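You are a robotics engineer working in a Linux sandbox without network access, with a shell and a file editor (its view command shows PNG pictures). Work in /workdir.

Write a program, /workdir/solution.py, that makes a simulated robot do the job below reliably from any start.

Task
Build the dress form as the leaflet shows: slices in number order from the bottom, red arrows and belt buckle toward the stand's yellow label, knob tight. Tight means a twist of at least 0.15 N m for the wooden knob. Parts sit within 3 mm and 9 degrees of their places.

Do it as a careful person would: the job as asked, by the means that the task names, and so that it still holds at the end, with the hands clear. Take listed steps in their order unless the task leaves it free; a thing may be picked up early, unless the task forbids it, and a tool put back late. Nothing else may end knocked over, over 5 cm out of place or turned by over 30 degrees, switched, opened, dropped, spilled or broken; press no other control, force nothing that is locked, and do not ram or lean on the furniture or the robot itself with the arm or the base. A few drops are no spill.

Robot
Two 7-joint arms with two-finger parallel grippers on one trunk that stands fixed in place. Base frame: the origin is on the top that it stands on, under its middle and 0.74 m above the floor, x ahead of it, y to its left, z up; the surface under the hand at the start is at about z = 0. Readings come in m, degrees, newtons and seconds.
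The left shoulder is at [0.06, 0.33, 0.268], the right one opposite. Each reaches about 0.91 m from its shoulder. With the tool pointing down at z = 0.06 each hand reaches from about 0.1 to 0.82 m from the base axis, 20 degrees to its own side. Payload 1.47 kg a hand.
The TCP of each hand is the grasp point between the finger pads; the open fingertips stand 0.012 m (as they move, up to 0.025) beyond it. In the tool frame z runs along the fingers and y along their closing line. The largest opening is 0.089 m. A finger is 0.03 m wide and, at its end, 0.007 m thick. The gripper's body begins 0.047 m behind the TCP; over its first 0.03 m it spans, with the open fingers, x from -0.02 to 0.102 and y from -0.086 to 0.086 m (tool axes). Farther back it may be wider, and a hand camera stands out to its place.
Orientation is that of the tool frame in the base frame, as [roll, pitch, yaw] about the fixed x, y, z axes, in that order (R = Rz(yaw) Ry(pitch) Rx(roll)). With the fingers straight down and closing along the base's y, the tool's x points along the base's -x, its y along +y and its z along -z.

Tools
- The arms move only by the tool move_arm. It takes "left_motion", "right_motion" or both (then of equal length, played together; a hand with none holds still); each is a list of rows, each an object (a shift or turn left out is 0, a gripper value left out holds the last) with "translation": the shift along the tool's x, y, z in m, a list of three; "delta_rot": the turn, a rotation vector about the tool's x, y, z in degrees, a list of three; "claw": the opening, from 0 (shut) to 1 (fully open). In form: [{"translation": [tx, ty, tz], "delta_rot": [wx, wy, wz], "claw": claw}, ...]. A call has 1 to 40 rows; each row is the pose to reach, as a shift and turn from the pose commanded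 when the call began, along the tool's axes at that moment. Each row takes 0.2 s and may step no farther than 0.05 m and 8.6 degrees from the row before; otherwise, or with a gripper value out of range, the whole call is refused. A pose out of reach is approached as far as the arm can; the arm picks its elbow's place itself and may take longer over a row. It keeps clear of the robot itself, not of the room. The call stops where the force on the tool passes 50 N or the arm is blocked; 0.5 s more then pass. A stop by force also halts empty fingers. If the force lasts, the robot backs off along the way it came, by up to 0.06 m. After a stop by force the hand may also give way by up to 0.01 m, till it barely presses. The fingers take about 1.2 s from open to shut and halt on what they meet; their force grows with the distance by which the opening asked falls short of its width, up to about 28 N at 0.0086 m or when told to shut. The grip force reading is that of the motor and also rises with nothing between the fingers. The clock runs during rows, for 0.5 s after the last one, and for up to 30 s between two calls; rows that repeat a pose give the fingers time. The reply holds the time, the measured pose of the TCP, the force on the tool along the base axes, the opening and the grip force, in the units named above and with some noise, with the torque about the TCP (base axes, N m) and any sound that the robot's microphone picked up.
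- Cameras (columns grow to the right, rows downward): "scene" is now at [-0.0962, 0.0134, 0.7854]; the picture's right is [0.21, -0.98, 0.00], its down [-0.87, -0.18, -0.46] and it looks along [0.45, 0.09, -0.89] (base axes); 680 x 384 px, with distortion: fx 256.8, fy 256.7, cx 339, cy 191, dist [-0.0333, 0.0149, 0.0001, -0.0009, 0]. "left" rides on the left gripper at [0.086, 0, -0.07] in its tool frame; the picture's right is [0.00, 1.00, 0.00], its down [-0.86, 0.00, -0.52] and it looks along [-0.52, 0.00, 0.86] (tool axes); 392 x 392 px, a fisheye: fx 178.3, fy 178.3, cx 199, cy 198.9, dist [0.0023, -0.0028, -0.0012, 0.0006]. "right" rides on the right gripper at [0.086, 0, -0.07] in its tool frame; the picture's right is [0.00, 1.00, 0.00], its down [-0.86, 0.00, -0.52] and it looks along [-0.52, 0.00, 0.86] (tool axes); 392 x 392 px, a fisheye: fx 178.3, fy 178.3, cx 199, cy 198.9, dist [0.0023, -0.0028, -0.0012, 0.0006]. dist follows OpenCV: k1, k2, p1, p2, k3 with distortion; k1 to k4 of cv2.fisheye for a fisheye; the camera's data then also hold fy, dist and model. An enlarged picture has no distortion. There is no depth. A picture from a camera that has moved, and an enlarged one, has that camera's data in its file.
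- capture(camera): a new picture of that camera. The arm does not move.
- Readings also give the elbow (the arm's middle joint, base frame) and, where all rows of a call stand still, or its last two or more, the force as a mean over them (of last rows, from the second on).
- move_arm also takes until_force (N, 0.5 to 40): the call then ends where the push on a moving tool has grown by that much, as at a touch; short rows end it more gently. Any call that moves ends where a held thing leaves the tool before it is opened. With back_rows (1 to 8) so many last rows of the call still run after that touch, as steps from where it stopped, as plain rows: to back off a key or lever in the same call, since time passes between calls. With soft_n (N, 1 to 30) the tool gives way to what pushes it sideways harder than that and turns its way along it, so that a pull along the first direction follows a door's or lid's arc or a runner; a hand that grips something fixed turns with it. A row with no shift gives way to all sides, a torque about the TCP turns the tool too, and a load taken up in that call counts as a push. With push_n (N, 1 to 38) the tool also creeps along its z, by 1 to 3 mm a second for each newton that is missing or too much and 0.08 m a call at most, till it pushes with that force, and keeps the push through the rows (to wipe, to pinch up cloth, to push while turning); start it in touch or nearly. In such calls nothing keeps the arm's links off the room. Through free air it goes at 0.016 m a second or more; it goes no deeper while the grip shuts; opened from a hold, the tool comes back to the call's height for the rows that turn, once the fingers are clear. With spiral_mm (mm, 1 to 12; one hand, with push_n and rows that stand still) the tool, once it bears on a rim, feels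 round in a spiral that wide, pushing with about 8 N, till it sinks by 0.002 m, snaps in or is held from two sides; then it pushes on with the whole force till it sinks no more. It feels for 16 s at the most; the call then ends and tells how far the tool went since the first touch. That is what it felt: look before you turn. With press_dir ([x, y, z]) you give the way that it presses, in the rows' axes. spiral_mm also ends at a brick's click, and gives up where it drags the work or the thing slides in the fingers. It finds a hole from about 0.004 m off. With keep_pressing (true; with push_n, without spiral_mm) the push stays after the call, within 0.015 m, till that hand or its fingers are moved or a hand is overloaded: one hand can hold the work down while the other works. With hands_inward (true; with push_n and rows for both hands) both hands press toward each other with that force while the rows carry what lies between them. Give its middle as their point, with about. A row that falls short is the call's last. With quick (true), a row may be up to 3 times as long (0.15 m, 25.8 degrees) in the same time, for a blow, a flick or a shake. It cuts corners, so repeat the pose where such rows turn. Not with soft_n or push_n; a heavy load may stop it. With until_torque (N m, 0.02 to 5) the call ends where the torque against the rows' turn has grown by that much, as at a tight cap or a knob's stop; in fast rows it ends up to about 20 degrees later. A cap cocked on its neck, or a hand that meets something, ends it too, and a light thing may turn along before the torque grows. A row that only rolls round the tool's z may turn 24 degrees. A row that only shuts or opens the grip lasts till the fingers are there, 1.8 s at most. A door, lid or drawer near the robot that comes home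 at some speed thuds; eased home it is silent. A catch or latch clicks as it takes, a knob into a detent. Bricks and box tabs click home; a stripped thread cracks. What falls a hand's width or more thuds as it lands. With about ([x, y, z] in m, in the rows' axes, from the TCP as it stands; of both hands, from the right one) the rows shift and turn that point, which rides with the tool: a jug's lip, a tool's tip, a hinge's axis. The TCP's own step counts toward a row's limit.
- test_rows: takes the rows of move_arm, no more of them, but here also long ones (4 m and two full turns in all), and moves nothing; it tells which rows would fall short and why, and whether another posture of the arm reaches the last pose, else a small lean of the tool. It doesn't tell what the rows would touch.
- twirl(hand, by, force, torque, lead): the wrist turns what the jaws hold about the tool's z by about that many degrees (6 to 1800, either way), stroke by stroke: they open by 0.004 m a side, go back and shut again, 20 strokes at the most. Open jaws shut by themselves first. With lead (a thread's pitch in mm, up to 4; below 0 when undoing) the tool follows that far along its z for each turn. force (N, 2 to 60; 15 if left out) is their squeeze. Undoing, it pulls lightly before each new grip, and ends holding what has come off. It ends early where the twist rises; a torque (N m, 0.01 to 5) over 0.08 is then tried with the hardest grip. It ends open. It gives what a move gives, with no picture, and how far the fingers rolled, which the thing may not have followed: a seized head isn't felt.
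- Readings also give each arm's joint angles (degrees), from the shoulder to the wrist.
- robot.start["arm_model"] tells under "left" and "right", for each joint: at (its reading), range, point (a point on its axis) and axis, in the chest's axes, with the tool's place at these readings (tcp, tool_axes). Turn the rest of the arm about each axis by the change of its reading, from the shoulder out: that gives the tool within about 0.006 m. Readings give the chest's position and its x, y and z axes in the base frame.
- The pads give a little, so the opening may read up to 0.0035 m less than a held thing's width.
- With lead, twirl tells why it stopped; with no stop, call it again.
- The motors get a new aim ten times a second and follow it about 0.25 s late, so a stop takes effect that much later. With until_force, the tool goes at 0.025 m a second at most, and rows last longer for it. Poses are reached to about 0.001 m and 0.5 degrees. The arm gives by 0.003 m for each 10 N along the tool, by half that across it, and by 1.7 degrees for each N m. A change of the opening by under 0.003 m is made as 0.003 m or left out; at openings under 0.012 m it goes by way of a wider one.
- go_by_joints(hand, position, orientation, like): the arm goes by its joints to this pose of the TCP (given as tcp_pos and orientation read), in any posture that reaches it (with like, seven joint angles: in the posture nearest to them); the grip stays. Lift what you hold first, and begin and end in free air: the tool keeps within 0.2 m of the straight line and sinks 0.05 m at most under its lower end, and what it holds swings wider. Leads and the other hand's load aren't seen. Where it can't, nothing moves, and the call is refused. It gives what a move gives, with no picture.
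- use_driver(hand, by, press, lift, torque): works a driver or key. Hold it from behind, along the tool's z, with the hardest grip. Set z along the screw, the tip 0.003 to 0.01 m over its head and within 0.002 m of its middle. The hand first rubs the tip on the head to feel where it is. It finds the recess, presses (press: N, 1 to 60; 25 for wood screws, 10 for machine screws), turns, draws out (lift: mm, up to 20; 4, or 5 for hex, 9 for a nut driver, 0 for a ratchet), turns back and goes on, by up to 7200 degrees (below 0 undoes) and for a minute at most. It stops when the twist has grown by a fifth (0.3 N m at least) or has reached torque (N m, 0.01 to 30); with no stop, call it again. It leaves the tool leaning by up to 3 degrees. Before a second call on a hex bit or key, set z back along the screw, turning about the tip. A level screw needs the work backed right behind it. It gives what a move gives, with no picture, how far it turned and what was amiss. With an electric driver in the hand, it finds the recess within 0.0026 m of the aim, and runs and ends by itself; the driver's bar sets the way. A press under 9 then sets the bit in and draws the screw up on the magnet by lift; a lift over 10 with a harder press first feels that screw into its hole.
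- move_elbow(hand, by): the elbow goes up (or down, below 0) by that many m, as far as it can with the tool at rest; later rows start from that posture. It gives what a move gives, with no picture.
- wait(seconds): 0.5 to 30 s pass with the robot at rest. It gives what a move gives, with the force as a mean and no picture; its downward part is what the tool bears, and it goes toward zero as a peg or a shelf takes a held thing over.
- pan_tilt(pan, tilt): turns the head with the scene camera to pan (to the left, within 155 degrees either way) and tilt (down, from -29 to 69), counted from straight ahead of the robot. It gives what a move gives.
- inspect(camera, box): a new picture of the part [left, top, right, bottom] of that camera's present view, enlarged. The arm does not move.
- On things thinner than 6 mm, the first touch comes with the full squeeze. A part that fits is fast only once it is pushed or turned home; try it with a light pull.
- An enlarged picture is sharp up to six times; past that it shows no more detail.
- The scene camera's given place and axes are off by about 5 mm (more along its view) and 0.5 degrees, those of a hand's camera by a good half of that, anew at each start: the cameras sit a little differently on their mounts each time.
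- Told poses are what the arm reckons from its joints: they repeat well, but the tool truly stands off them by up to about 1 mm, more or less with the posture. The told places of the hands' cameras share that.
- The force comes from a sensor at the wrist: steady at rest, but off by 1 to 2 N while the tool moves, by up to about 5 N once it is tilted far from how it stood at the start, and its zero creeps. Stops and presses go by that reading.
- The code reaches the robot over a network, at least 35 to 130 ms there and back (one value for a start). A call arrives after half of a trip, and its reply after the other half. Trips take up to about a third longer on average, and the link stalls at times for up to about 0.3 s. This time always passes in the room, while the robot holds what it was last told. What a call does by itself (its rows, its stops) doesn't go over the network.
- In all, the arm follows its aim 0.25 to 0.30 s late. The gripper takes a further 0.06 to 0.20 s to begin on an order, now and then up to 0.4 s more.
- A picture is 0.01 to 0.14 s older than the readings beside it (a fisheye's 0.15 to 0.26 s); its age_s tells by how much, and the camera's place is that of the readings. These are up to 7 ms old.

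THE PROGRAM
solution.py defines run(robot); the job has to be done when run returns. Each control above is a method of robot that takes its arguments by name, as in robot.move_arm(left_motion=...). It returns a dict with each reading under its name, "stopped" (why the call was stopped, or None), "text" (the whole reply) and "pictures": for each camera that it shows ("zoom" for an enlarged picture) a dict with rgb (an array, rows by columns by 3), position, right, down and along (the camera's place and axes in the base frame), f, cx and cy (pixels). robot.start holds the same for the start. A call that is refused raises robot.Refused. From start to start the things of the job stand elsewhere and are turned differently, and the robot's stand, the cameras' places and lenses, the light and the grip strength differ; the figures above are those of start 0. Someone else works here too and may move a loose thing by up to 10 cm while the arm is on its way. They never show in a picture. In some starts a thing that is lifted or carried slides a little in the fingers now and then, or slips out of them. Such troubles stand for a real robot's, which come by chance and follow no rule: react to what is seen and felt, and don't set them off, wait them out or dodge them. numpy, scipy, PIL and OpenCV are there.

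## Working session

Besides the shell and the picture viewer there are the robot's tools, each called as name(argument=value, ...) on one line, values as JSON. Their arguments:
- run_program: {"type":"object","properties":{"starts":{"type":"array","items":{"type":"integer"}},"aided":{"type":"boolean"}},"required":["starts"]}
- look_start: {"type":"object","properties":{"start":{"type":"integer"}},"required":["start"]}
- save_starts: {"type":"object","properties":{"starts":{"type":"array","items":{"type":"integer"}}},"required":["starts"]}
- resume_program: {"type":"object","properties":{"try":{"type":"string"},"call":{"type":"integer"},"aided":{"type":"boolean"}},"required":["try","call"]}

Start 0 reads:
clock: 0.0
left_tcp_pos: [0.363, 0.4127, 0.3678]
left_orientation: [180.0, 0.0, 180.0]
left_contact_force: [0.0, 0.0, 0.0]
left_torque: [0.0, 0.0, 0.0]
left_gripper_width: 0.0887
left_finger_force: 0.0
left_joint angles: [-48.5, -34.7, 22.7, 122.1, 12.6, 90.4, 150.5]
left_elbow: [-0.0089, 0.222, 0.537]
right_tcp_pos: [0.5051, -0.0035, 0.2643]
right_orientation: [-180.0, 0.0, -180.0]
right_contact_force: [0.0, 0.0, 0.0]
right_torque: [0.0, 0.0, 0.0]
right_gripper_width: 0.0887
right_finger_force: 0.1
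right_joint angles: [16.6, 15.9, 22.9, 92.3, -6.4, 73.1, -139.5]
right_elbow: [0.176, -0.2739, 0.5369]
chest position: [-0.0001, -0.0001, 0.2681]
chest axes: [[1.0, 0.0004, 0.0], [-0.0004, 1.0, 0.0], [0.0, 0.0, 1.0]]
head pan, tilt: [11.9, 62.7]
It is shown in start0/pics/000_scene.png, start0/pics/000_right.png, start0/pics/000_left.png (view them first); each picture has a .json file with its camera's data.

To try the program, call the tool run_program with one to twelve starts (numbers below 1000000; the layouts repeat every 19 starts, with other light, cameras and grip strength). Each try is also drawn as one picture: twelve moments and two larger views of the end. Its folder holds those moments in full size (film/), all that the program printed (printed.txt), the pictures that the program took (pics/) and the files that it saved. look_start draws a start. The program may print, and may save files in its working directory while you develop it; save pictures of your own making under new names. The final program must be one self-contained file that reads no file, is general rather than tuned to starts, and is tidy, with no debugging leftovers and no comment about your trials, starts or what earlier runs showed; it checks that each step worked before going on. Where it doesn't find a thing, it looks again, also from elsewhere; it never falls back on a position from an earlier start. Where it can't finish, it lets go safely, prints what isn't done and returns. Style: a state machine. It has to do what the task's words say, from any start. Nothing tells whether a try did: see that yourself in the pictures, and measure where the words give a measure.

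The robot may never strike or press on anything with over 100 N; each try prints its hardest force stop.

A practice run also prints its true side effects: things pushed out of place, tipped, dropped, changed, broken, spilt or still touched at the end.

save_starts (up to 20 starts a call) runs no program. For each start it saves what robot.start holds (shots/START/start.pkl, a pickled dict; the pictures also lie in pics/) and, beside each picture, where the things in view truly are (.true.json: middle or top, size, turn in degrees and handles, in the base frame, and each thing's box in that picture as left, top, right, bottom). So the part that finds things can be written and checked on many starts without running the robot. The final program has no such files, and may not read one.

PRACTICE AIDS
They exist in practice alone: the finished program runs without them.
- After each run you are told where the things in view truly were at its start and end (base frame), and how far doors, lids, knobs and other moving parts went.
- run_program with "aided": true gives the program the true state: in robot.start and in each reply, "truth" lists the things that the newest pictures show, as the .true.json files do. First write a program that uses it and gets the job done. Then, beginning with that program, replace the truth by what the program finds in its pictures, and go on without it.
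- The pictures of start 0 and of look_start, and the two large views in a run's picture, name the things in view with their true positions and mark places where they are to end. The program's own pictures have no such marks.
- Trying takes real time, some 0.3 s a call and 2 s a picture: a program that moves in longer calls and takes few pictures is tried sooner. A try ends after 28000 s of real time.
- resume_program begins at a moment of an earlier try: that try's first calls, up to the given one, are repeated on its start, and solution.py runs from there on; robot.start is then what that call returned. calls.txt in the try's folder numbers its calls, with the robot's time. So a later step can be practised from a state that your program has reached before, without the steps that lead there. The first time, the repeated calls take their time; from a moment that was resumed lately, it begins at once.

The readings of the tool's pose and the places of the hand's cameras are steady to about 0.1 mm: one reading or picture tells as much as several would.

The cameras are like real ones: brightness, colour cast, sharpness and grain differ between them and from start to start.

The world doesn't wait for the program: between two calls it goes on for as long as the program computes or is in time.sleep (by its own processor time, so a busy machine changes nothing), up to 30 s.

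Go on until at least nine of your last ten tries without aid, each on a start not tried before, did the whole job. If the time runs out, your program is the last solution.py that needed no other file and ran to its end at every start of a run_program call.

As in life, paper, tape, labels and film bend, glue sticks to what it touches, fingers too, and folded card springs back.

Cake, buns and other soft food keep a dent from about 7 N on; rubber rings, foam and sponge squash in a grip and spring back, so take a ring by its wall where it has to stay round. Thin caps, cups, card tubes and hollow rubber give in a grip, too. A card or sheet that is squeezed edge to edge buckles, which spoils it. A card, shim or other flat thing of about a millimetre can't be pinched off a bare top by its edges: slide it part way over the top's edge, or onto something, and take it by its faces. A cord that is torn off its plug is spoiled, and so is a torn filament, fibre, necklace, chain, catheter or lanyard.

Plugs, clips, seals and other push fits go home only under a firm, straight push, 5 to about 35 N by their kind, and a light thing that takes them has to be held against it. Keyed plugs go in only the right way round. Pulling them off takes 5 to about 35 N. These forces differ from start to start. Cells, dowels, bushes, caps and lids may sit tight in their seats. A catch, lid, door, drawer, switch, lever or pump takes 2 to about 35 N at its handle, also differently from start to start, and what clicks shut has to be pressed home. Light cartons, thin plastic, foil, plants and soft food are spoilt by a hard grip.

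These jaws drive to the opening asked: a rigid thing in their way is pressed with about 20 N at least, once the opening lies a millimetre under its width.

```bash
cd /workdir; ls -laR . | head -50; cat start0/pics/*.json; nproc; python3 -c "import cv2, scipy, numpy; print(cv2.__version__, scipy.__version__, numpy.__version__)"
```

```text
.:
total 16
drwxr-xr-x  4 agent agent 4096 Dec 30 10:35 .
drwxr-xr-x 22 root  root  4096 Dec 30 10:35 ..
drwxr-xr-x  2 agent agent 4096 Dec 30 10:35 pics
drwxr-xr-x  3 agent agent 4096 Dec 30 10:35 start0

./pics:
total 8
drwxr-xr-x 2 agent agent 4096 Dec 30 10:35 .
drwxr-xr-x 4 agent agent 4096 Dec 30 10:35 ..

./start0:
total 12
drwxr-xr-x 3 agent agent 4096 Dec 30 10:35 .
drwxr-xr-x 4 agent agent 4096 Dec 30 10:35 ..
drwxr-xr-x 2 agent agent 4096 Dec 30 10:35 pics

./start0/pics:
total 772
drwxr-xr-x 2 agent agent   4096 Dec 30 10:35 .
drwxr-xr-x 3 agent agent   4096 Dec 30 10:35 ..
-rw-r--r-- 1 agent agent    272 Jan  1  1970 000_left.json
-rw-r--r-- 1 agent agent 208414 Jan  1  1970 000_left.png
-rw-r--r-- 1 agent agent    274 Jan  1  1970 000_right.json
-rw-r--r-- 1 agent agent 210776 Jan  1  1970 000_right.png
-rw-r--r-- 1 agent agent    278 Jan  1  1970 000_scene.json
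-rw-r--r-- 1 agent agent 346486 Jan  1  1970 000_scene.png
{"position": [0.2768, 0.4128, 0.4378], "right": [-0.0008, 1.0, 0.0009], "down": [0.8556, 0.0002, 0.5176], "along": [0.5176, 0.0012, -0.8556], "f": 178.3, "cx": 199.0, "cy": 198.9, "fy": 178.3, "dist": [0.0023, -0.0028, -0.0012, 0.0006], "model": "fisheye", "age_s": 0.196}{"position": [0.4196, -0.0038, 0.3344], "right": [-0.0006, 1.0, 0.0019], "down": [0.8548, -0.0005, 0.5189], "along": [0.5189, 0.0019, -0.8548], "f": 178.3, "cx": 199.0, "cy": 198.9, "fy": 178.3, "dist": [0.0023, -0.0028, -0.0012, 0.0006], "model": "fisheye", "age_s": 0.199}{"position": [-0.0962, 0.0134, 0.7854], "right": [0.2062, -0.9785, 0.0], "down": [-0.8692, -0.1832, -0.4592], "along": [0.4493, 0.0947, -0.8883], "f": 256.8, "cx": 339.0, "cy": 191.0, "fy": 256.7, "dist": [-0.0333, 0.0149, 0.0001, -0.0009, 0], "model": "radial", "age_s": 0.032}2
4.12.0 1.16.1 2.3.5
```

View /workdir/start0/pics/000_scene.png

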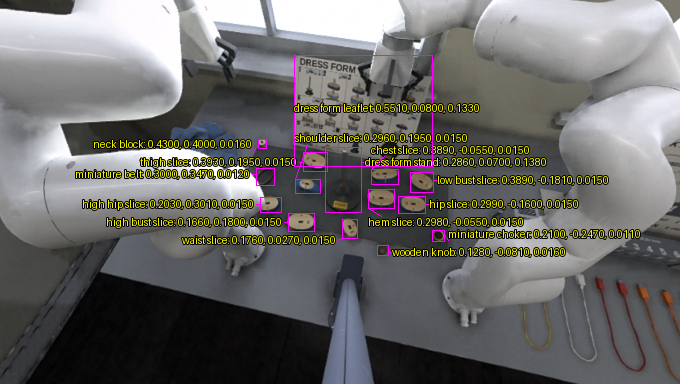

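View /workdir/start0/pics/000_right.png

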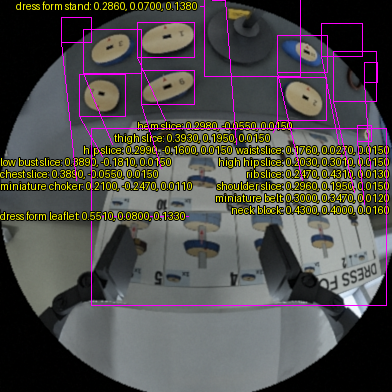

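View /workdir/start0/pics/000_left.png

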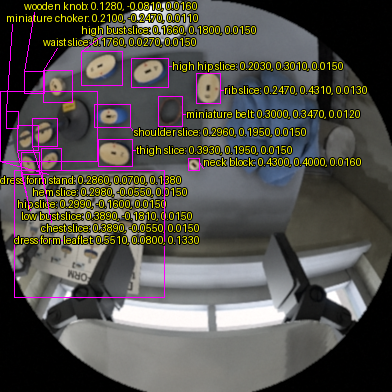

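save_starts(starts=[0,1,2,3,4,5,6,7,8,9,10,11,12,13,14,15,16,17,18])

```text
shots/0: start.pkl, pics/000_scene.true.json, pics/000_right.true.json, pics/000_left.true.json
shots/1: start.pkl, pics/000_scene.true.json, pics/000_right.true.json, pics/000_left.true.json
shots/2: start.pkl, pics/000_scene.true.json, pics/000_right.true.json, pics/000_left.true.json
shots/3: start.pkl, pics/000_scene.true.json, pics/000_right.true.json, pics/000_left.true.json
shots/4: start.pkl, pics/000_scene.true.json, pics/000_right.true.json, pics/000_left.true.json
shots/5: start.pkl, pics/000_scene.true.json, pics/000_right.true.json, pics/000_left.true.json
shots/6: start.pkl, pics/000_scene.true.json, pics/000_right.true.json, pics/000_left.true.json
shots/7: start.pkl, pics/000_scene.true.json, pics/000_right.true.json, pics/000_left.true.json
shots/8: start.pkl, pics/000_scene.true.json, pics/000_right.true.json, pics/000_left.true.json
shots/9: start.pkl, pics/000_scene.true.json, pics/000_right.true.json, pics/000_left.true.json
shots/10: start.pkl, pics/000_scene.true.json, pics/000_right.true.json, pics/000_left.true.json
shots/11: start.pkl, pics/000_scene.true.json, pics/000_right.true.json, pics/000_left.true.json
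shots/12: start.pkl, pics/000_scene.true.json, pics/000_right.true.json, pics/000_left.true.json
shots/13: start.pkl, pics/000_scene.true.json, pics/000_right.true.json, pics/000_left.true.json
shots/14: start.pkl, pics/000_scene.true.json, pics/000_right.true.json, pics/000_left.true.json
shots/15: start.pkl, pics/000_scene.true.json, pics/000_right.true.json, pics/000_left.true.json
shots/16: start.pkl, pics/000_scene.true.json, pics/000_right.true.json, pics/000_left.true.json
shots/17: start.pkl, pics/000_scene.true.json, pics/000_right.true.json, pics/000_left.true.json
shots/18: start.pkl, pics/000_scene.true.json, pics/000_right.true.json, pics/000_left.true.json
```

look_start(start=1)

```text
clock: 0.0
left_tcp_pos: [0.3762, 0.1085, 0.362]
left_orientation: [180.0, 0.0, 180.0]
left_contact_force: [0.0, 0.0, 0.0]
left_torque: [0.0, 0.0, 0.0]
left_gripper_width: 0.0888
left_finger_force: 0.2
left_joint angles: [49.9, -18.0, -12.2, 112.8, -3.8, 84.8, -141.4]
left_elbow: [0.0409, 0.3691, 0.5632]
right_tcp_pos: [0.3375, -0.1988, 0.3601]
right_orientation: [-180.0, 0.0, -180.0]
right_contact_force: [0.0, 0.0, 0.0]
right_torque: [0.0, 0.0, 0.0]
right_gripper_width: 0.0888
right_finger_force: 0.2
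right_joint angles: [62.5, -37.4, -24.9, 124.4, -14.8, 90.5, -137.8]
right_elbow: [0.015, -0.465, 0.5301]
chest position: [0.0, -0.0, 0.2681]
chest axes: [[1.0, 0.0004, 0.0], [-0.0004, 1.0, 0.0], [0.0, 0.0, 1.0]]
head pan, tilt: [-0.7, 60.0]
pictures: runs/002_start1/pics/000_scene.png, runs/002_start1/pics/000_right.png, runs/002_start1/pics/000_left.png
```

```bash
cd /workdir; ls shots/0/pics; cat shots/0/pics/000_scene.true.json; echo; python3 -c "
import pickle
d=pickle.load(open('shots/0/start.pkl','rb'))
for k,v in d.items():
    if k=='pictures':
        for c,p in v.items(): print(c,{a:(b if a!='rgb' else b.shape) for a,b in p.items()})
    else: print(k,v)
"
```

```text
000_left.json
000_left.png
000_left.true.json
000_right.json
000_right.png
000_right.true.json
000_scene.json
000_scene.png
000_scene.true.json
{"time_s": 0.0, "things": [{"name": "dress form stand", "centre": [0.286, 0.07, 0.138], "size": [0.12, 0.12, 0.263], "yaw": -90.0, "tilt": 0, "foot_top_z": [0.006, 0.269], "box": [325, 147, 361, 212]}, {"name": "hem slice", "centre": [0.298, -0.055, 0.015], "size": [0.088, 0.057, 0.018], "yaw": -81.0, "tilt": 0, "foot_top_z": [0.006, 0.024], "box": [368, 189, 394, 208]}, {"name": "thigh slice", "centre": [0.393, 0.195, 0.015], "size": [0.088, 0.058, 0.018], "yaw": -104.0, "tilt": 0, "foot_top_z": [0.006, 0.024], "box": [303, 152, 327, 171]}, {"name": "hip slice", "centre": [0.299, -0.16, 0.015], "size": [0.086, 0.057, 0.018], "yaw": -85.0, "tilt": 0, "foot_top_z": [0.006, 0.024], "box": [398, 196, 425, 213]}, {"name": "high hip slice", "centre": [0.203, 0.301, 0.015], "size": [0.078, 0.052, 0.018], "yaw": -72.0, "tilt": 0, "foot_top_z": [0.006, 0.024], "box": [260, 197, 281, 212]}, {"name": "waist slice", "centre": [0.176, 0.027, 0.015], "size": [0.057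, 0.039, 0.018], "yaw": 36.0, "tilt": 0, "foot_top_z": [0.006, 0.024], "box": [342, 219, 357, 238]}, {"name": "rib slice", "centre": [0.247, 0.431, 0.013], "size": [0.069, 0.049, 0.018], "yaw": 176.0, "tilt": 11, "foot_top_z": [-0.001, 0.027]}, {"name": "low bust slice", "centre": [0.389, -0.181, 0.015], "size": [0.077, 0.058, 0.018], "yaw": 67.0, "tilt": 0, "foot_top_z": [0.006, 0.024], "box": [410, 172, 433, 192]}, {"name": "high bust slice", "centre": [0.166, 0.18, 0.015], "size": [0.082, 0.058, 0.018], "yaw": 99.0, "tilt": 0, "foot_top_z": [0.006, 0.024], "box": [288, 213, 314, 231]}, {"name": "chest slice", "centre": [0.389, -0.055, 0.015], "size": [0.09, 0.052, 0.018], "yaw": -72.0, "tilt": 0, "foot_top_z": [0.006, 0.024], "box": [371, 169, 398, 184]}, {"name": "shoulder slice", "centre": [0.296, 0.195, 0.015], "size": [0.09, 0.041, 0.018], "yaw": -97.0, "tilt": 0, "foot_top_z": [0.006, 0.024], "box": [295, 179, 320, 193]}, {"name": "miniature belt", "centre": [0.3, 0.347, 0.012], "size": [0.067, 0.051, 0.012], "yaw": 161.0, "tilt": 0, "foot_top_z": [0.006, 0.018], "box": [256, 168, 274, 185]}, {"name": "neck block", "centre": [0.43, 0.4, 0.016], "size": [0.025, 0.024, 0.02], "yaw": 42.0, "tilt": 0, "foot_top_z": [0.006, 0.026], "box": [258, 139, 266, 148]}, {"name": "miniature choker", "centre": [0.21, -0.247, 0.011], "size": [0.035, 0.035, 0.009], "yaw": 163.0, "tilt": 0, "foot_top_z": [0.006, 0.015], "box": [432, 230, 444, 241]}, {"name": "wooden knob", "centre": [0.128, -0.081, 0.016], "size": [0.028, 0.028, 0.031], "yaw": 34.0, "tilt": 0, "foot_top_z": [0.0, 0.031], "box": [377, 245, 388, 255]}, {"name": "dress form leaflet", "centre": [0.551, 0.08, 0.133], "size": [0.42, 0.193, 0.265], "yaw": -91.0, "tilt": 0, "foot_top_z": [0.0, 0.265], "box": [294, 55, 432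, 166]}]}
stopped None
text clock: 0.0
left_tcp_pos: [0.363, 0.4127, 0.3678]
left_orientation: [180.0, 0.0, 180.0]
left_contact_force: [0.0, 0.0, 0.0]
left_torque: [0.0, 0.0, 0.0]
left_gripper_width: 0.0887
left_finger_force: 0.0
left_joint angles: [-48.5, -34.7, 22.7, 122.1, 12.6, 90.4, 150.5]
left_elbow: [-0.0089, 0.222, 0.537]
right_tcp_pos: [0.5051, -0.0035, 0.2643]
right_orientation: [-180.0, 0.0, -180.0]
right_contact_force: [0.0, 0.0, 0.0]
right_torque: [0.0, 0.0, 0.0]
right_gripper_width: 0.0887
right_finger_force: 0.1
right_joint angles: [16.6, 15.9, 22.9, 92.3, -6.4, 73.1, -139.5]
right_elbow: [0.176, -0.2739, 0.5369]
chest position: [-0.0001, -0.0001, 0.2681]
chest axes: [[1.0, 0.0004, 0.0], [-0.0004, 1.0, 0.0], [0.0, 0.0, 1.0]]
head pan, tilt: [11.9, 62.7]
clock 0.0
left_tcp_pos [0.363, 0.4127, 0.3678]
left_orientation [180.0, 0.0, 180.0]
left_contact_force [0.0, 0.0, 0.0]
left_torque [0.0, 0.0, 0.0]
left_gripper_width 0.0887
left_finger_force 0.0
left_joint angles [-48.5, -34.7, 22.7, 122.1, 12.6, 90.4, 150.5]
left_elbow [-0.0089, 0.222, 0.537]
right_tcp_pos [0.5051, -0.0035, 0.2643]
right_orientation [-180.0, 0.0, -180.0]
right_contact_force [0.0, 0.0, 0.0]
right_torque [0.0, 0.0, 0.0]
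right_gripper_width 0.0887
right_finger_force 0.1
right_joint angles [16.6, 15.9, 22.9, 92.3, -6.4, 73.1, -139.5]
right_elbow [0.176, -0.2739, 0.5369]
chest position [-0.0001, -0.0001, 0.2681]
chest axes [[1.0, 0.0004, 0.0], [-0.0004, 1.0, 0.0], [0.0, 0.0, 1.0]]
head pan, tilt [11.9, 62.7]
scene {'position': array([-0.0962,  0.0134,  0.7854]), 'right': array([ 0.2062, -0.9785,  0.    ]), 'down': array([-0.8692, -0.1832, -0.4592]), 'along': array([ 0.4493,  0.0947, -0.8883]), 'f': 256.8, 'cx': 339.0, 'cy': 191.0, 'fy': 256.7, 'dist': array([-0.0333,  0.0149,  0.0001, -0.0009,  0.    ]), 'model': 'radial', 'age_s': 0.032, 'rgb': (384, 680, 3)}
right {'position': array([ 0.4196, -0.0038,  0.3344]), 'right': array([-6.0e-04,  1.0e+00,  1.9e-03]), 'down': array([ 8.548e-01, -5.000e-04,  5.189e-01]), 'along': array([ 0.5189,  0.0019, -0.8548]), 'f': 178.3, 'cx': 199.0, 'cy': 198.9, 'fy': 178.3, 'dist': array([ 0.0023, -0.0028, -0.0012,  0.0006]), 'model': 'fisheye', 'age_s': 0.199, 'rgb': (392, 392, 3)}
left {'position': array([0.2768, 0.4128, 0.4378]), 'right': array([-8.e-04,  1.e+00,  9.e-04]), 'down': array([8.556e-01, 2.000e-04, 5.176e-01]), 'along': array([ 0.5176,  0.0012, -0.8556]), 'f': 178.3, 'cx': 199.0, 'cy': 198.9, 'fy': 178.3, 'dist': array([ 0.0023, -0.0028, -0.0012,  0.0006]), 'model': 'fisheye', 'age_s': 0.196, 'rgb': (392, 392, 3)}
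arm_model {'left': {'at': [-48.52, -34.67, 22.66, 122.13, 12.65, 90.44, 150.54], 'range': [[-175.0, 175.0], [-116.0, 118.0], [-175.0, 175.0], [-3.0, 181.0], [-175.0, 175.0], [-95.0, 178.0], [-175.0, 175.0]], 'point': [[0.06, 0.33, 0.0], [0.06, 0.33, 0.0], [-0.0504, 0.2051, 0.241], [-0.0089, 0.2216, 0.2686], [0.2972, 0.3751, 0.3466], [0.2972, 0.3751, 0.3466], [0.3633, 0.4125, 0.2496]], 'axis': [[0.0, 0.0, -1.0], [-0.7492, 0.6623, 0.0], [0.3768, 0.4262, -0.8224], [-0.4815, 0.8486, 0.2192], [-0.8705, -0.4921, -0.0071], [-0.4921, 0.8705, 0.0002], [0.0007, 0.0001, 1.0]], 'slides': [False, False, False, False, False, False, False], 'tcp': [0.3632, 0.4124, 0.0998], 'tool_axes': [[-1.0, -0.0004, 0.0007], [-0.0004, 1.0, -0.0001], [-0.0007, -0.0001, -1.0]]}, 'right': {'at': [16.58, 15.86, 22.86, 92.27, -6.36, 73.09, -139.51], 'range': [[-175.0, 175.0], [-116.0, 118.0], [-175.0, 175.0], [-3.0, 181.0], [-175.0, 175.0], [-95.0, 178.0], [-175.0, 175.0]], 'point': [[0.06, -0.33, 0.0], [0.06, -0.33, 0.0], [0.1368, -0.3071, 0.2819], [0.1755, -0.2743, 0.2687], [0.4473, -0.0534, 0.2431], [0.4473, -0.0534, 0.2431], [0.5052, -0.004, 0.1462]], 'axis': [[0.0, 0.0, 1.0], [-0.2854, 0.9584, 0.0], [0.262, 0.078, 0.9619], [-0.6211, 0.7765, 0.1062], [0.7277, 0.6217, -0.2898], [-0.6495, 0.7603, 0.0002], [0.0007, 0.0008, -1.0]], 'slides': [False, False, False, False, False, False, False], 'tcp': [0.5053, -0.0039, -0.0036], 'tool_axes': [[-1.0, -0.0002, -0.0007], [-0.0002, 1.0, 0.0008], [0.0007, 0.0008, -1.0]]}}
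```

View /workdir/runs/002_start1/pics/000_scene.png

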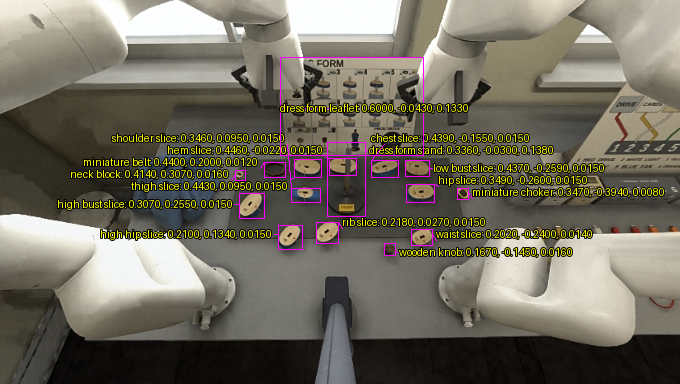

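```bash
cd /workdir; mkdir -p dev view; cat > dev/ov.py <<'E'
import pickle, json, numpy as np, cv2
ims=[]
for s in range(19):
    d=pickle.load(open(f'shots/{s}/start.pkl','rb'))
    im=d['pictures']['scene']['rgb'][:,:,::-1].copy()
    cv2.putText(im,str(s),(10,30),0,1,(0,0,255),2)
    ims.append(im)
    T={}
    for c in ['scene','left','right']:
        for t in json.load(open(f'shots/{s}/pics/000_{c}.true.json'))['things']:
            T[t['name']]=t
    print('---',s,d['left_tcp_pos'],d['left_orientation'],d['right_tcp_pos'],d['right_orientation'],d['chest position'],d['head pan, tilt'], d['pictures']['scene']['position'])
    for n,t in T.items(): print('  ',n,t['centre'],t['size'],t['yaw'],t['tilt'],t['foot_top_z'])
ims.append(ims[0]*0)
for k in range(0,20,6):
    g=(ims[k:k+6]+[ims[-1]]*6)[:6]
    cv2.imwrite(f'view/ov{k//6}.png',np.vstack([np.hstack(g[i:i+2]) for i in (0,2,4)]))
E
python3 dev/ov.py > view/truth.txt; head -120 view/truth.txt
```

```text
--- 0 [0.363, 0.4127, 0.3678] [180.0, 0.0, 180.0] [0.5051, -0.0035, 0.2643] [-180.0, 0.0, -180.0] [-0.0001, -0.0001, 0.2681] [11.9, 62.7] [-0.0962  0.0134  0.7854]
   dress form stand [0.286, 0.07, 0.138] [0.12, 0.12, 0.263] -90.0 0 [0.006, 0.269]
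   hem slice [0.298, -0.055, 0.015] [0.088, 0.057, 0.018] -81.0 0 [0.006, 0.024]
   thigh slice [0.393, 0.195, 0.015] [0.088, 0.058, 0.018] -104.0 0 [0.006, 0.024]
   hip slice [0.299, -0.16, 0.015] [0.086, 0.057, 0.018] -85.0 0 [0.006, 0.024]
   high hip slice [0.203, 0.301, 0.015] [0.078, 0.052, 0.018] -72.0 0 [0.006, 0.024]
   waist slice [0.176, 0.027, 0.015] [0.057, 0.039, 0.018] 36.0 0 [0.006, 0.024]
   rib slice [0.247, 0.431, 0.013] [0.069, 0.049, 0.018] 176.0 11 [-0.001, 0.027]
   low bust slice [0.389, -0.181, 0.015] [0.077, 0.058, 0.018] 67.0 0 [0.006, 0.024]
   high bust slice [0.166, 0.18, 0.015] [0.082, 0.058, 0.018] 99.0 0 [0.006, 0.024]
   chest slice [0.389, -0.055, 0.015] [0.09, 0.052, 0.018] -72.0 0 [0.006, 0.024]
   shoulder slice [0.296, 0.195, 0.015] [0.09, 0.041, 0.018] -97.0 0 [0.006, 0.024]
   miniature belt [0.3, 0.347, 0.012] [0.067, 0.051, 0.012] 161.0 0 [0.006, 0.018]
   neck block [0.43, 0.4, 0.016] [0.025, 0.024, 0.02] 42.0 0 [0.006, 0.026]
   miniature choker [0.21, -0.247, 0.011] [0.035, 0.035, 0.009] 163.0 0 [0.006, 0.015]
   wooden knob [0.128, -0.081, 0.016] [0.028, 0.028, 0.031] 34.0 0 [0.0, 0.031]
   dress form leaflet [0.551, 0.08, 0.133] [0.42, 0.193, 0.265] -91.0 0 [0.0, 0.265]
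--- 1 [0.3762, 0.1085, 0.362] [180.0, 0.0, 180.0] [0.3375, -0.1988, 0.3601] [-180.0, 0.0, -180.0] [0.0, -0.0, 0.2681] [-0.7, 60.0] [-0.0916 -0.0009  0.7885]
   dress form stand [0.336, -0.03, 0.138] [0.12, 0.12, 0.263] -90.0 0 [0.006, 0.269]
   hem slice [0.446, -0.022, 0.015] [0.088, 0.057, 0.018] 87.0 0 [0.006, 0.024]
   thigh slice [0.443, 0.095, 0.015] [0.088, 0.058, 0.018] -104.0 0 [0.006, 0.024]
   hip slice [0.349, -0.26, 0.015] [0.086, 0.057, 0.018] -85.0 0 [0.006, 0.024]
   high hip slice [0.21, 0.134, 0.015] [0.078, 0.052, 0.018] -36.0 0 [0.006, 0.024]
   waist slice [0.202, -0.24, 0.014] [0.057, 0.039, 0.018] -70.0 15 [-0.002, 0.03]
   rib slice [0.218, 0.027, 0.015] [0.069, 0.049, 0.018] -48.0 0 [0.006, 0.024]
   low bust slice [0.437, -0.259, 0.015] [0.077, 0.058, 0.018] -104.0 0 [0.006, 0.024]
   high bust slice [0.307, 0.255, 0.015] [0.082, 0.058, 0.018] -29.0 0 [0.006, 0.024]
   chest slice [0.439, -0.155, 0.015] [0.09, 0.052, 0.018] -72.0 0 [0.006, 0.024]
   shoulder slice [0.346, 0.095, 0.015] [0.09, 0.041, 0.018] -97.0 0 [0.006, 0.024]
   miniature belt [0.44, 0.2, 0.012] [0.067, 0.051, 0.012] -98.0 0 [0.006, 0.018]
   neck block [0.414, 0.307, 0.016] [0.025, 0.024, 0.02] 60.0 0 [0.006, 0.026]
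   miniature choker [0.347, -0.394, 0.008] [0.035, 0.035, 0.009] 113.0 11 [-0.001, 0.017]
   wooden knob [0.167, -0.145, 0.016] [0.028, 0.028, 0.031] 84.0 0 [0.0, 0.031]
   dress form leaflet [0.6, -0.043, 0.133] [0.42, 0.193, 0.265] -90.0 0 [0.0, 0.265]
--- 2 [0.3835, 0.4082, 0.2981] [-180.0, 0.0, -179.9] [0.3872, -0.0574, 0.3209] [-180.0, 0.0, -179.9] [-0.0001, 0.0002, 0.2681] [9.0, 62.3] [-0.0952  0.0102  0.7857]
   dress form stand [0.286, 0.07, 0.138] [0.12, 0.12, 0.263] -90.0 0 [0.006, 0.269]
   hem slice [0.298, -0.055, 0.015] [0.088, 0.057, 0.018] -81.0 0 [0.006, 0.024]
   thigh slice [0.393, 0.195, 0.015] [0.088, 0.058, 0.018] -104.0 0 [0.006, 0.024]
   hip slice [0.299, -0.16, 0.015] [0.086, 0.057, 0.018] -85.0 0 [0.006, 0.024]
   high hip slice [0.255, 0.42, 0.015] [0.078, 0.052, 0.018] -1.0 0 [0.006, 0.024]
   waist slice [0.165, -0.025, 0.015] [0.057, 0.039, 0.018] 166.0 0 [0.006, 0.024]
   rib slice [0.259, 0.301, 0.015] [0.069, 0.049, 0.018] 102.0 0 [0.006, 0.024]
   low bust slice [0.387, -0.159, 0.015] [0.077, 0.058, 0.018] -104.0 0 [0.006, 0.024]
   high bust slice [0.153, 0.085, 0.015] [0.082, 0.058, 0.018] -33.0 9 [-0.002, 0.031]
   chest slice [0.389, -0.055, 0.015] [0.09, 0.052, 0.018] -72.0 0 [0.006, 0.024]
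   shoulder slice [0.296, 0.195, 0.015] [0.09, 0.041, 0.018] -97.0 0 [0.006, 0.024]
   miniature belt [0.401, 0.337, 0.012] [0.067, 0.051, 0.012] 3.0 0 [0.006, 0.018]
   neck block [0.411, 0.407, 0.016] [0.025, 0.024, 0.02] -14.0 0 [0.006, 0.026]
   miniature choker [0.294, -0.318, 0.005] [0.035, 0.035, 0.009] 62.0 0 [0.0, 0.009]
   wooden knob [0.227, -0.147, 0.022] [0.028, 0.028, 0.031] 113.0 0 [0.006, 0.037]Traceback (most recent call last):
  File "/workdir/dev/ov.py", line 13, in <module>
    for n,t in T.items(): print('  ',n,t['centre'],t['size'],t['yaw'],t['tilt'],t['foot_top_z'])
                                                   ~^^^^^^^^
KeyError: 'size'
```

View /workdir/view/ov0.png

```text
The path /workdir/view/ov0.png does not exist. Please provide a valid path.
```

```bash
cd /workdir; sed -i "s/for n,t in T.items(): print.*/for n,t in T.items(): print('  ',n,*[v for k,v in t.items() if k not in ('name','box')])/" dev/ov.py; python3 dev/ov.py > view/truth.txt; grep -E "^---|stand|leaflet" view/truth.txt; grep -vE "^---|stand|leaflet|slice|belt|neck|choker|knob" view/truth.txt; echo; awk '/^---/{s=$2} !/^---/{print s,$0}' view/truth.txt | grep -vE " 0 \[0.006"
```

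```text
--- 0 [0.363, 0.4127, 0.3678] [180.0, 0.0, 180.0] [0.5051, -0.0035, 0.2643] [-180.0, 0.0, -180.0] [-0.0001, -0.0001, 0.2681] [11.9, 62.7] [-0.0962  0.0134  0.7854]
   dress form stand [0.286, 0.07, 0.138] [0.12, 0.12, 0.263] -90.0 0 [0.006, 0.269]
   dress form leaflet [0.551, 0.08, 0.133] [0.42, 0.193, 0.265] -91.0 0 [0.0, 0.265]
--- 1 [0.3762, 0.1085, 0.362] [180.0, 0.0, 180.0] [0.3375, -0.1988, 0.3601] [-180.0, 0.0, -180.0] [0.0, -0.0, 0.2681] [-0.7, 60.0] [-0.0916 -0.0009  0.7885]
   dress form stand [0.336, -0.03, 0.138] [0.12, 0.12, 0.263] -90.0 0 [0.006, 0.269]
   dress form leaflet [0.6, -0.043, 0.133] [0.42, 0.193, 0.265] -90.0 0 [0.0, 0.265]
--- 2 [0.3835, 0.4082, 0.2981] [-180.0, 0.0, -179.9] [0.3872, -0.0574, 0.3209] [-180.0, 0.0, -179.9] [-0.0001, 0.0002, 0.2681] [9.0, 62.3] [-0.0952  0.0102  0.7857]
   dress form stand [0.286, 0.07, 0.138] [0.12, 0.12, 0.263] -90.0 0 [0.006, 0.269]
--- 3 [0.4509, 0.102, 0.2616] [179.9, -0.1, 179.9] [0.368, -0.281, 0.3193] [-179.9, 0.1, 180.0] [-0.0001, 0.0003, 0.268] [-8.7, 60.2] [-0.0925 -0.0104  0.7883]
   dress form stand [0.336, -0.08, 0.138] [0.12, 0.12, 0.263] -90.0 0 [0.006, 0.269]
--- 4 [0.3933, 0.2428, 0.3186] [180.0, -0.2, 180.0] [0.4425, -0.1348, 0.2735] [179.8, -0.2, 180.0] [-0.0, 0.0001, 0.2678] [-1.2, 60.6] [-0.0924 -0.0014  0.7878]
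   dress form stand [0.336, 0.02, 0.138] [0.12, 0.12, 0.263] -90.0 0 [0.006, 0.269]
   dress form leaflet [0.61, 0.033, 0.133] [0.42, 0.193, 0.265] -87.0 0 [0.0, 0.265]
--- 5 [0.3883, 0.0478, 0.2945] [180.0, 0.0, -180.0] [0.4618, -0.3491, 0.2657] [180.0, 0.1, -179.9] [-0.0, 0.0001, 0.268] [-17.4, 60.3] [-0.0951 -0.0204  0.7881]
   dress form stand [0.336, -0.08, 0.138] [0.12, 0.12, 0.263] -90.0 0 [0.006, 0.269]
   dress form leaflet [0.609, 0.011, 0.133] [0.42, 0.193, 0.265] -90.0 0 [0.0, 0.265]
--- 6 [0.381, 0.2641, 0.3012] [179.9, 0.0, -179.9] [0.4628, -0.0107, 0.3543] [-180.0, 0.0, 180.0] [-0.0001, 0.0001, 0.2682] [-2.3, 63.7] [-0.0962 -0.0025  0.7843]
   dress form stand [0.286, 0.07, 0.138] [0.12, 0.12, 0.263] -90.0 0 [0.006, 0.269]
   dress form leaflet [0.568, 0.055, 0.133] [0.42, 0.193, 0.265] -89.0 0 [0.0, 0.265]
--- 7 [0.3954, 0.312, 0.3643] [-179.9, -0.1, -180.0] [0.4611, -0.0375, 0.3474] [-179.9, -0.2, 180.0] [0.0001, -0.0, 0.268] [15.6, 64.5] [-0.0995  0.0169  0.7833]
   dress form stand [0.286, 0.07, 0.138] [0.12, 0.12, 0.263] -90.0 0 [0.006, 0.269]
   dress form leaflet [0.546, -0.005, 0.133] [0.42, 0.193, 0.265] -90.0 0 [0.0, 0.265]
--- 8 [0.3854, 0.0687, 0.3202] [180.0, 0.0, 179.9] [0.4045, -0.2234, 0.3242] [180.0, 0.0, -180.0] [-0.0, -0.0001, 0.268] [-8.4, 61.7] [-0.0944 -0.0097  0.7865]
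   dress form stand [0.336, -0.08, 0.138] [0.12, 0.12, 0.263] -90.0 0 [0.006, 0.269]
--- 9 [0.3835, 0.0776, 0.3272] [-180.0, 0.0, 180.0] [0.3852, -0.2563, 0.2957] [180.0, 0.1, -179.9] [0.0, -0.0, 0.268] [2.7, 62.5] [-0.0946  0.003   0.7856]
   dress form stand [0.336, -0.08, 0.138] [0.12, 0.12, 0.263] -90.0 0 [0.006, 0.269]
--- 10 [0.3862, 0.0637, 0.349] [-179.9, 0.0, -180.0] [0.3523, -0.3003, 0.3461] [-179.8, -0.1, -179.9] [0.0, 0.0, 0.2678] [-15.6, 63.7] [-0.0984 -0.0172  0.7842]
   dress form stand [0.286, -0.08, 0.138] [0.12, 0.12, 0.263] -90.0 0 [0.006, 0.269]
   dress form leaflet [0.569, -0.097, 0.133] [0.42, 0.193, 0.265] -92.0 0 [0.0, 0.265]
--- 11 [0.3737, 0.1161, 0.3109] [179.9, 0.0, 179.9] [0.3643, -0.1444, 0.3495] [179.9, 0.1, 179.9] [0.0, -0.0002, 0.2678] [-2.3, 65.2] [-0.098  -0.0025  0.7826]
   dress form stand [0.286, -0.03, 0.138] [0.12, 0.12, 0.263] -90.0 0 [0.006, 0.269]
   dress form leaflet [0.565, 0.007, 0.133] [0.42, 0.193, 0.265] -87.0 0 [0.0, 0.265]
--- 12 [0.4345, 0.1596, 0.2833] [180.0, 0.0, 180.0] [0.4005, -0.2312, 0.2778] [-180.0, 0.0, -179.8] [0.0001, 0.0001, 0.2679] [2.3, 62.6] [-0.0948  0.0025  0.7854]
   dress form stand [0.286, -0.03, 0.138] [0.12, 0.12, 0.263] -90.0 0 [0.006, 0.269]
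   dress form leaflet [0.554, 0.023, 0.133] [0.42, 0.193, 0.265] -92.0 0 [0.0, 0.265]
--- 13 [0.4531, 0.3045, 0.2664] [-180.0, 0.0, -179.9] [0.3874, -0.0576, 0.2736] [180.0, 0.0, -179.9] [-0.0, -0.0001, 0.2678] [2.5, 62.2] [-0.0943  0.0029  0.7859]
   dress form stand [0.286, 0.07, 0.138] [0.12, 0.12, 0.263] -90.0 0 [0.006, 0.269]
   dress form leaflet [0.566, 0.039, 0.133] [0.42, 0.193, 0.265] -90.0 0 [0.0, 0.265]
--- 14 [0.3926, 0.2452, 0.3272] [179.9, 0.1, -179.8] [0.3797, -0.0972, 0.3457] [179.9, 0.1, 179.9] [-0.0001, 0.0, 0.2681] [2.2, 62.3] [-0.0945  0.0025  0.7857]
   dress form stand [0.336, 0.02, 0.138] [0.12, 0.12, 0.263] -90.0 0 [0.006, 0.269]
--- 15 [0.3791, 0.0959, 0.2924] [180.0, -0.1, 180.0] [0.39, -0.2488, 0.2755] [180.0, 0.1, -179.9] [-0.0001, 0.0001, 0.268] [-11.9, 60.1] [-0.0932 -0.0141  0.7884]
   dress form stand [0.336, -0.08, 0.138] [0.12, 0.12, 0.263] -90.0 0 [0.006, 0.269]
--- 16 [0.4563, 0.2101, 0.3171] [-179.9, 0.0, -179.9] [0.3964, -0.2387, 0.3387] [-179.9, 0.1, -179.9] [-0.0001, -0.0, 0.2679] [-21.1, 57.2] [-0.0931 -0.0258  0.7919]
   dress form stand [0.336, -0.03, 0.138] [0.12, 0.12, 0.263] -90.0 0 [0.006, 0.269]
   dress form leaflet [0.602, -0.04, 0.133] [0.42, 0.193, 0.265] -92.0 0 [0.0, 0.265]
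--- 17 [0.4439, 0.1327, 0.2811] [-179.9, 0.1, 180.0] [0.3958, -0.2383, 0.2805] [-179.9, 0.0, -179.8] [0.0001, -0.0, 0.2681] [-12.9, 60.2] [-0.0935 -0.0152  0.7882]
   dress form stand [0.336, -0.08, 0.138] [0.12, 0.12, 0.263] -90.0 0 [0.006, 0.269]
   dress form leaflet [0.616, -0.172, 0.133] [0.42, 0.193, 0.265] -90.0 0 [0.0, 0.265]
--- 18 [0.365, 0.1426, 0.3101] [180.0, 0.0, -179.9] [0.3706, -0.1269, 0.3553] [180.0, -0.1, -179.9] [-0.0001, -0.0002, 0.268] [0.4, 61.0] [-9.270e-02  4.000e-04  7.874e-01]
   dress form stand [0.336, -0.03, 0.138] [0.12, 0.12, 0.263] -90.0 0 [0.006, 0.269]
   dress form leaflet [0.611, 0.071, 0.133] [0.42, 0.193, 0.265] -90.0 0 [0.0, 0.265]
   blue denim shorts [0.331, 0.606, 0.033] [[0.177, 0.568, 0.015], [0.377, 0.481, 0.004], [0.493, 0.66, 0.004], [0.24, 0.717, 0.006]] 0.113 [[0.404, 0.667, 0.001], [0.287, 0.652, 0.001], [0.28, 0.586, 0.003], [0.453, 0.541, 0.006]] 0.24 [0.291, 0.51, 0.001]
   dress form board [0.346, -0.08, 0.003] [0.7, 0.28, 0.006] -90.0 0 [0.0, 0.006]
   dress form board [0.346, -0.08, 0.003] [0.7, 0.28, 0.006] -90.0 0 [0.0, 0.006]
   dress form board [0.346, -0.08, 0.003] [0.7, 0.28, 0.006] -90.0 0 [0.0, 0.006]
   dress form board [0.346, 0.02, 0.003] [0.7, 0.28, 0.006] -90.0 0 [0.0, 0.006]
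   dress form board [0.346, -0.08, 0.003] [0.7, 0.28, 0.006] -90.0 0 [0.0, 0.006]

0    rib slice [0.247, 0.431, 0.013] [0.069, 0.049, 0.018] 176.0 11 [-0.001, 0.027]
0    wooden knob [0.128, -0.081, 0.016] [0.028, 0.028, 0.031] 34.0 0 [0.0, 0.031]
0    dress form leaflet [0.551, 0.08, 0.133] [0.42, 0.193, 0.265] -91.0 0 [0.0, 0.265]
1    waist slice [0.202, -0.24, 0.014] [0.057, 0.039, 0.018] -70.0 15 [-0.002, 0.03]
1    miniature choker [0.347, -0.394, 0.008] [0.035, 0.035, 0.009] 113.0 11 [-0.001, 0.017]
1    wooden knob [0.167, -0.145, 0.016] [0.028, 0.028, 0.031] 84.0 0 [0.0, 0.031]
1    dress form leaflet [0.6, -0.043, 0.133] [0.42, 0.193, 0.265] -90.0 0 [0.0, 0.265]
2    high bust slice [0.153, 0.085, 0.015] [0.082, 0.058, 0.018] -33.0 9 [-0.002, 0.031]
2    miniature choker [0.294, -0.318, 0.005] [0.035, 0.035, 0.009] 62.0 0 [0.0, 0.009]
2    blue denim shorts [0.331, 0.606, 0.033] [[0.177, 0.568, 0.015], [0.377, 0.481, 0.004], [0.493, 0.66, 0.004], [0.24, 0.717, 0.006]] 0.113 [[0.404, 0.667, 0.001], [0.287, 0.652, 0.001], [0.28, 0.586, 0.003], [0.453, 0.541, 0.006]] 0.24 [0.291, 0.51, 0.001]
3    waist slice [0.132, -0.219, 0.009] [0.057, 0.039, 0.018] -15.0 0 [0.0, 0.018]
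3    miniature belt [0.489, 0.193, 0.011] [0.067, 0.051, 0.012] -82.0 12 [-0.001, 0.024]
3    dress form board [0.346, -0.08, 0.003] [0.7, 0.28, 0.006] -90.0 0 [0.0, 0.006]
4    waist slice [0.348, -0.38, 0.009] [0.057, 0.039, 0.018] 25.0 0 [0.0, 0.018]
4    low bust slice [0.495, -0.239, 0.014] [0.077, 0.058, 0.018] 0.0 8 [-0.001, 0.028]
4    neck block [0.367, 0.377, 0.014] [0.025, 0.024, 0.02] -145.0 22 [-0.002, 0.03]
4    wooden knob [0.138, -0.158, 0.016] [0.028, 0.028, 0.031] 77.0 0 [0.0, 0.031]
4    dress form leaflet [0.61, 0.033, 0.133] [0.42, 0.193, 0.265] -87.0 0 [0.0, 0.265]
5    neck block [0.367, 0.278, 0.014] [0.025, 0.024, 0.02] 75.0 21 [-0.001, 0.029]
5    miniature choker [0.303, -0.478, 0.005] [0.035, 0.035, 0.009] 133.0 0 [0.0, 0.009]
5    dress form leaflet [0.609, 0.011, 0.133] [0.42, 0.193, 0.265] -90.0 0 [0.0, 0.265]
6    waist slice [0.099, -0.091, 0.009] [0.057, 0.039, 0.018] 114.0 0 [0.0, 0.018]
6    dress form leaflet [0.568, 0.055, 0.133] [0.42, 0.193, 0.265] -89.0 0 [0.0, 0.265]
7    wooden knob [0.119, -0.183, 0.016] [0.028, 0.028, 0.031] 127.0 0 [0.0, 0.031]
7    dress form leaflet [0.546, -0.005, 0.133] [0.42, 0.193, 0.265] -90.0 0 [0.0, 0.265]
8    miniature choker [0.083, -0.217, 0.005] [0.035, 0.035, 0.009] -142.0 0 [0.0, 0.009]
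8    dress form board [0.346, -0.08, 0.003] [0.7, 0.28, 0.006] -90.0 0 [0.0, 0.006]
9    neck block [0.494, 0.221, 0.014] [0.025, 0.024, 0.02] 109.0 21 [-0.001, 0.029]
9    wooden knob [0.128, -0.228, 0.016] [0.028, 0.028, 0.031] 175.0 0 [0.0, 0.031]
9    dress form board [0.346, -0.08, 0.003] [0.7, 0.28, 0.006] -90.0 0 [0.0, 0.006]
10    high hip slice [0.149, 0.13, 0.014] [0.078, 0.052, 0.018] 82.0 11 [-0.001, 0.028]
10    miniature choker [0.249, -0.479, 0.005] [0.035, 0.035, 0.009] 163.0 0 [0.0, 0.009]
10    dress form leaflet [0.569, -0.097, 0.133] [0.42, 0.193, 0.265] -92.0 0 [0.0, 0.265]
11    miniature choker [0.037, -0.226, 0.005] [0.035, 0.035, 0.009] 155.0 0 [0.0, 0.009]
11    wooden knob [0.115, -0.151, 0.016] [0.028, 0.028, 0.031] -5.0 0 [0.0, 0.031]
11    dress form leaflet [0.565, 0.007, 0.133] [0.42, 0.193, 0.265] -87.0 0 [0.0, 0.265]
12    waist slice [0.148, -0.144, 0.014] [0.057, 0.039, 0.018] -31.0 10 [-0.001, 0.029]
12    rib slice [0.146, 0.012, 0.013] [0.069, 0.049, 0.018] -44.0 9 [-0.002, 0.029]
12    miniature belt [0.295, 0.325, 0.011] [0.067, 0.051, 0.012] 145.0 11 [-0.002, 0.025]
12    dress form leaflet [0.554, 0.023, 0.133] [0.42, 0.193, 0.265] -92.0 0 [0.0, 0.265]
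13    high bust slice [0.39, 0.427, 0.014] [0.082, 0.058, 0.018] -161.0 9 [-0.002, 0.03]
13    miniature belt [0.445, 0.337, 0.011] [0.067, 0.051, 0.012] 4.0 8 [0.0, 0.022]
13    wooden knob [0.31, -0.298, 0.014] [0.028, 0.028, 0.031] -4.0 85 [-0.004, 0.031]
13    dress form leaflet [0.566, 0.039, 0.133] [0.42, 0.193, 0.265] -90.0 0 [0.0, 0.265]
14    miniature choker [0.426, -0.378, 0.005] [0.035, 0.035, 0.009] -147.0 0 [0.0, 0.009]
14    wooden knob [0.098, -0.188, 0.016] [0.028, 0.028, 0.031] -13.0 0 [0.0, 0.031]
14    dress form board [0.346, 0.02, 0.003] [0.7, 0.28, 0.006] -90.0 0 [0.0, 0.006]
15    waist slice [0.403, -0.457, 0.009] [0.057, 0.039, 0.018] -44.0 0 [0.0, 0.018]
15    low bust slice [0.517, -0.339, 0.012] [0.077, 0.058, 0.018] 174.0 5 [-0.001, 0.025]
15    miniature belt [0.49, 0.235, 0.011] [0.067, 0.051, 0.012] -16.0 10 [-0.001, 0.024]
15    miniature choker [0.158, -0.273, 0.005] [0.035, 0.035, 0.009] 150.0 0 [0.0, 0.009]
15    dress form board [0.346, -0.08, 0.003] [0.7, 0.28, 0.006] -90.0 0 [0.0, 0.006]
16    waist slice [0.201, -0.196, 0.014] [0.057, 0.039, 0.018] 148.0 11 [-0.001, 0.03]
16    miniature choker [0.402, -0.428, 0.005] [0.035, 0.035, 0.009] -32.0 0 [0.0, 0.009]
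16    wooden knob [0.29, -0.421, 0.016] [0.028, 0.028, 0.031] 51.0 0 [0.0, 0.031]
16    dress form leaflet [0.602, -0.04, 0.133] [0.42, 0.193, 0.265] -92.0 0 [0.0, 0.265]
17    waist slice [0.105, -0.213, 0.009] [0.057, 0.039, 0.018] 92.0 0 [0.0, 0.018]
17    dress form leaflet [0.616, -0.172, 0.133] [0.42, 0.193, 0.265] -90.0 0 [0.0, 0.265]
18    waist slice [0.155, -0.186, 0.009] [0.057, 0.039, 0.018] 145.0 0 [0.0, 0.018]
18    miniature choker [0.194, -0.079, 0.008] [0.035, 0.035, 0.009] -55.0 12 [-0.001, 0.018]
18    dress form leaflet [0.611, 0.071, 0.133] [0.42, 0.193, 0.265] -90.0 0 [0.0, 0.265]
```

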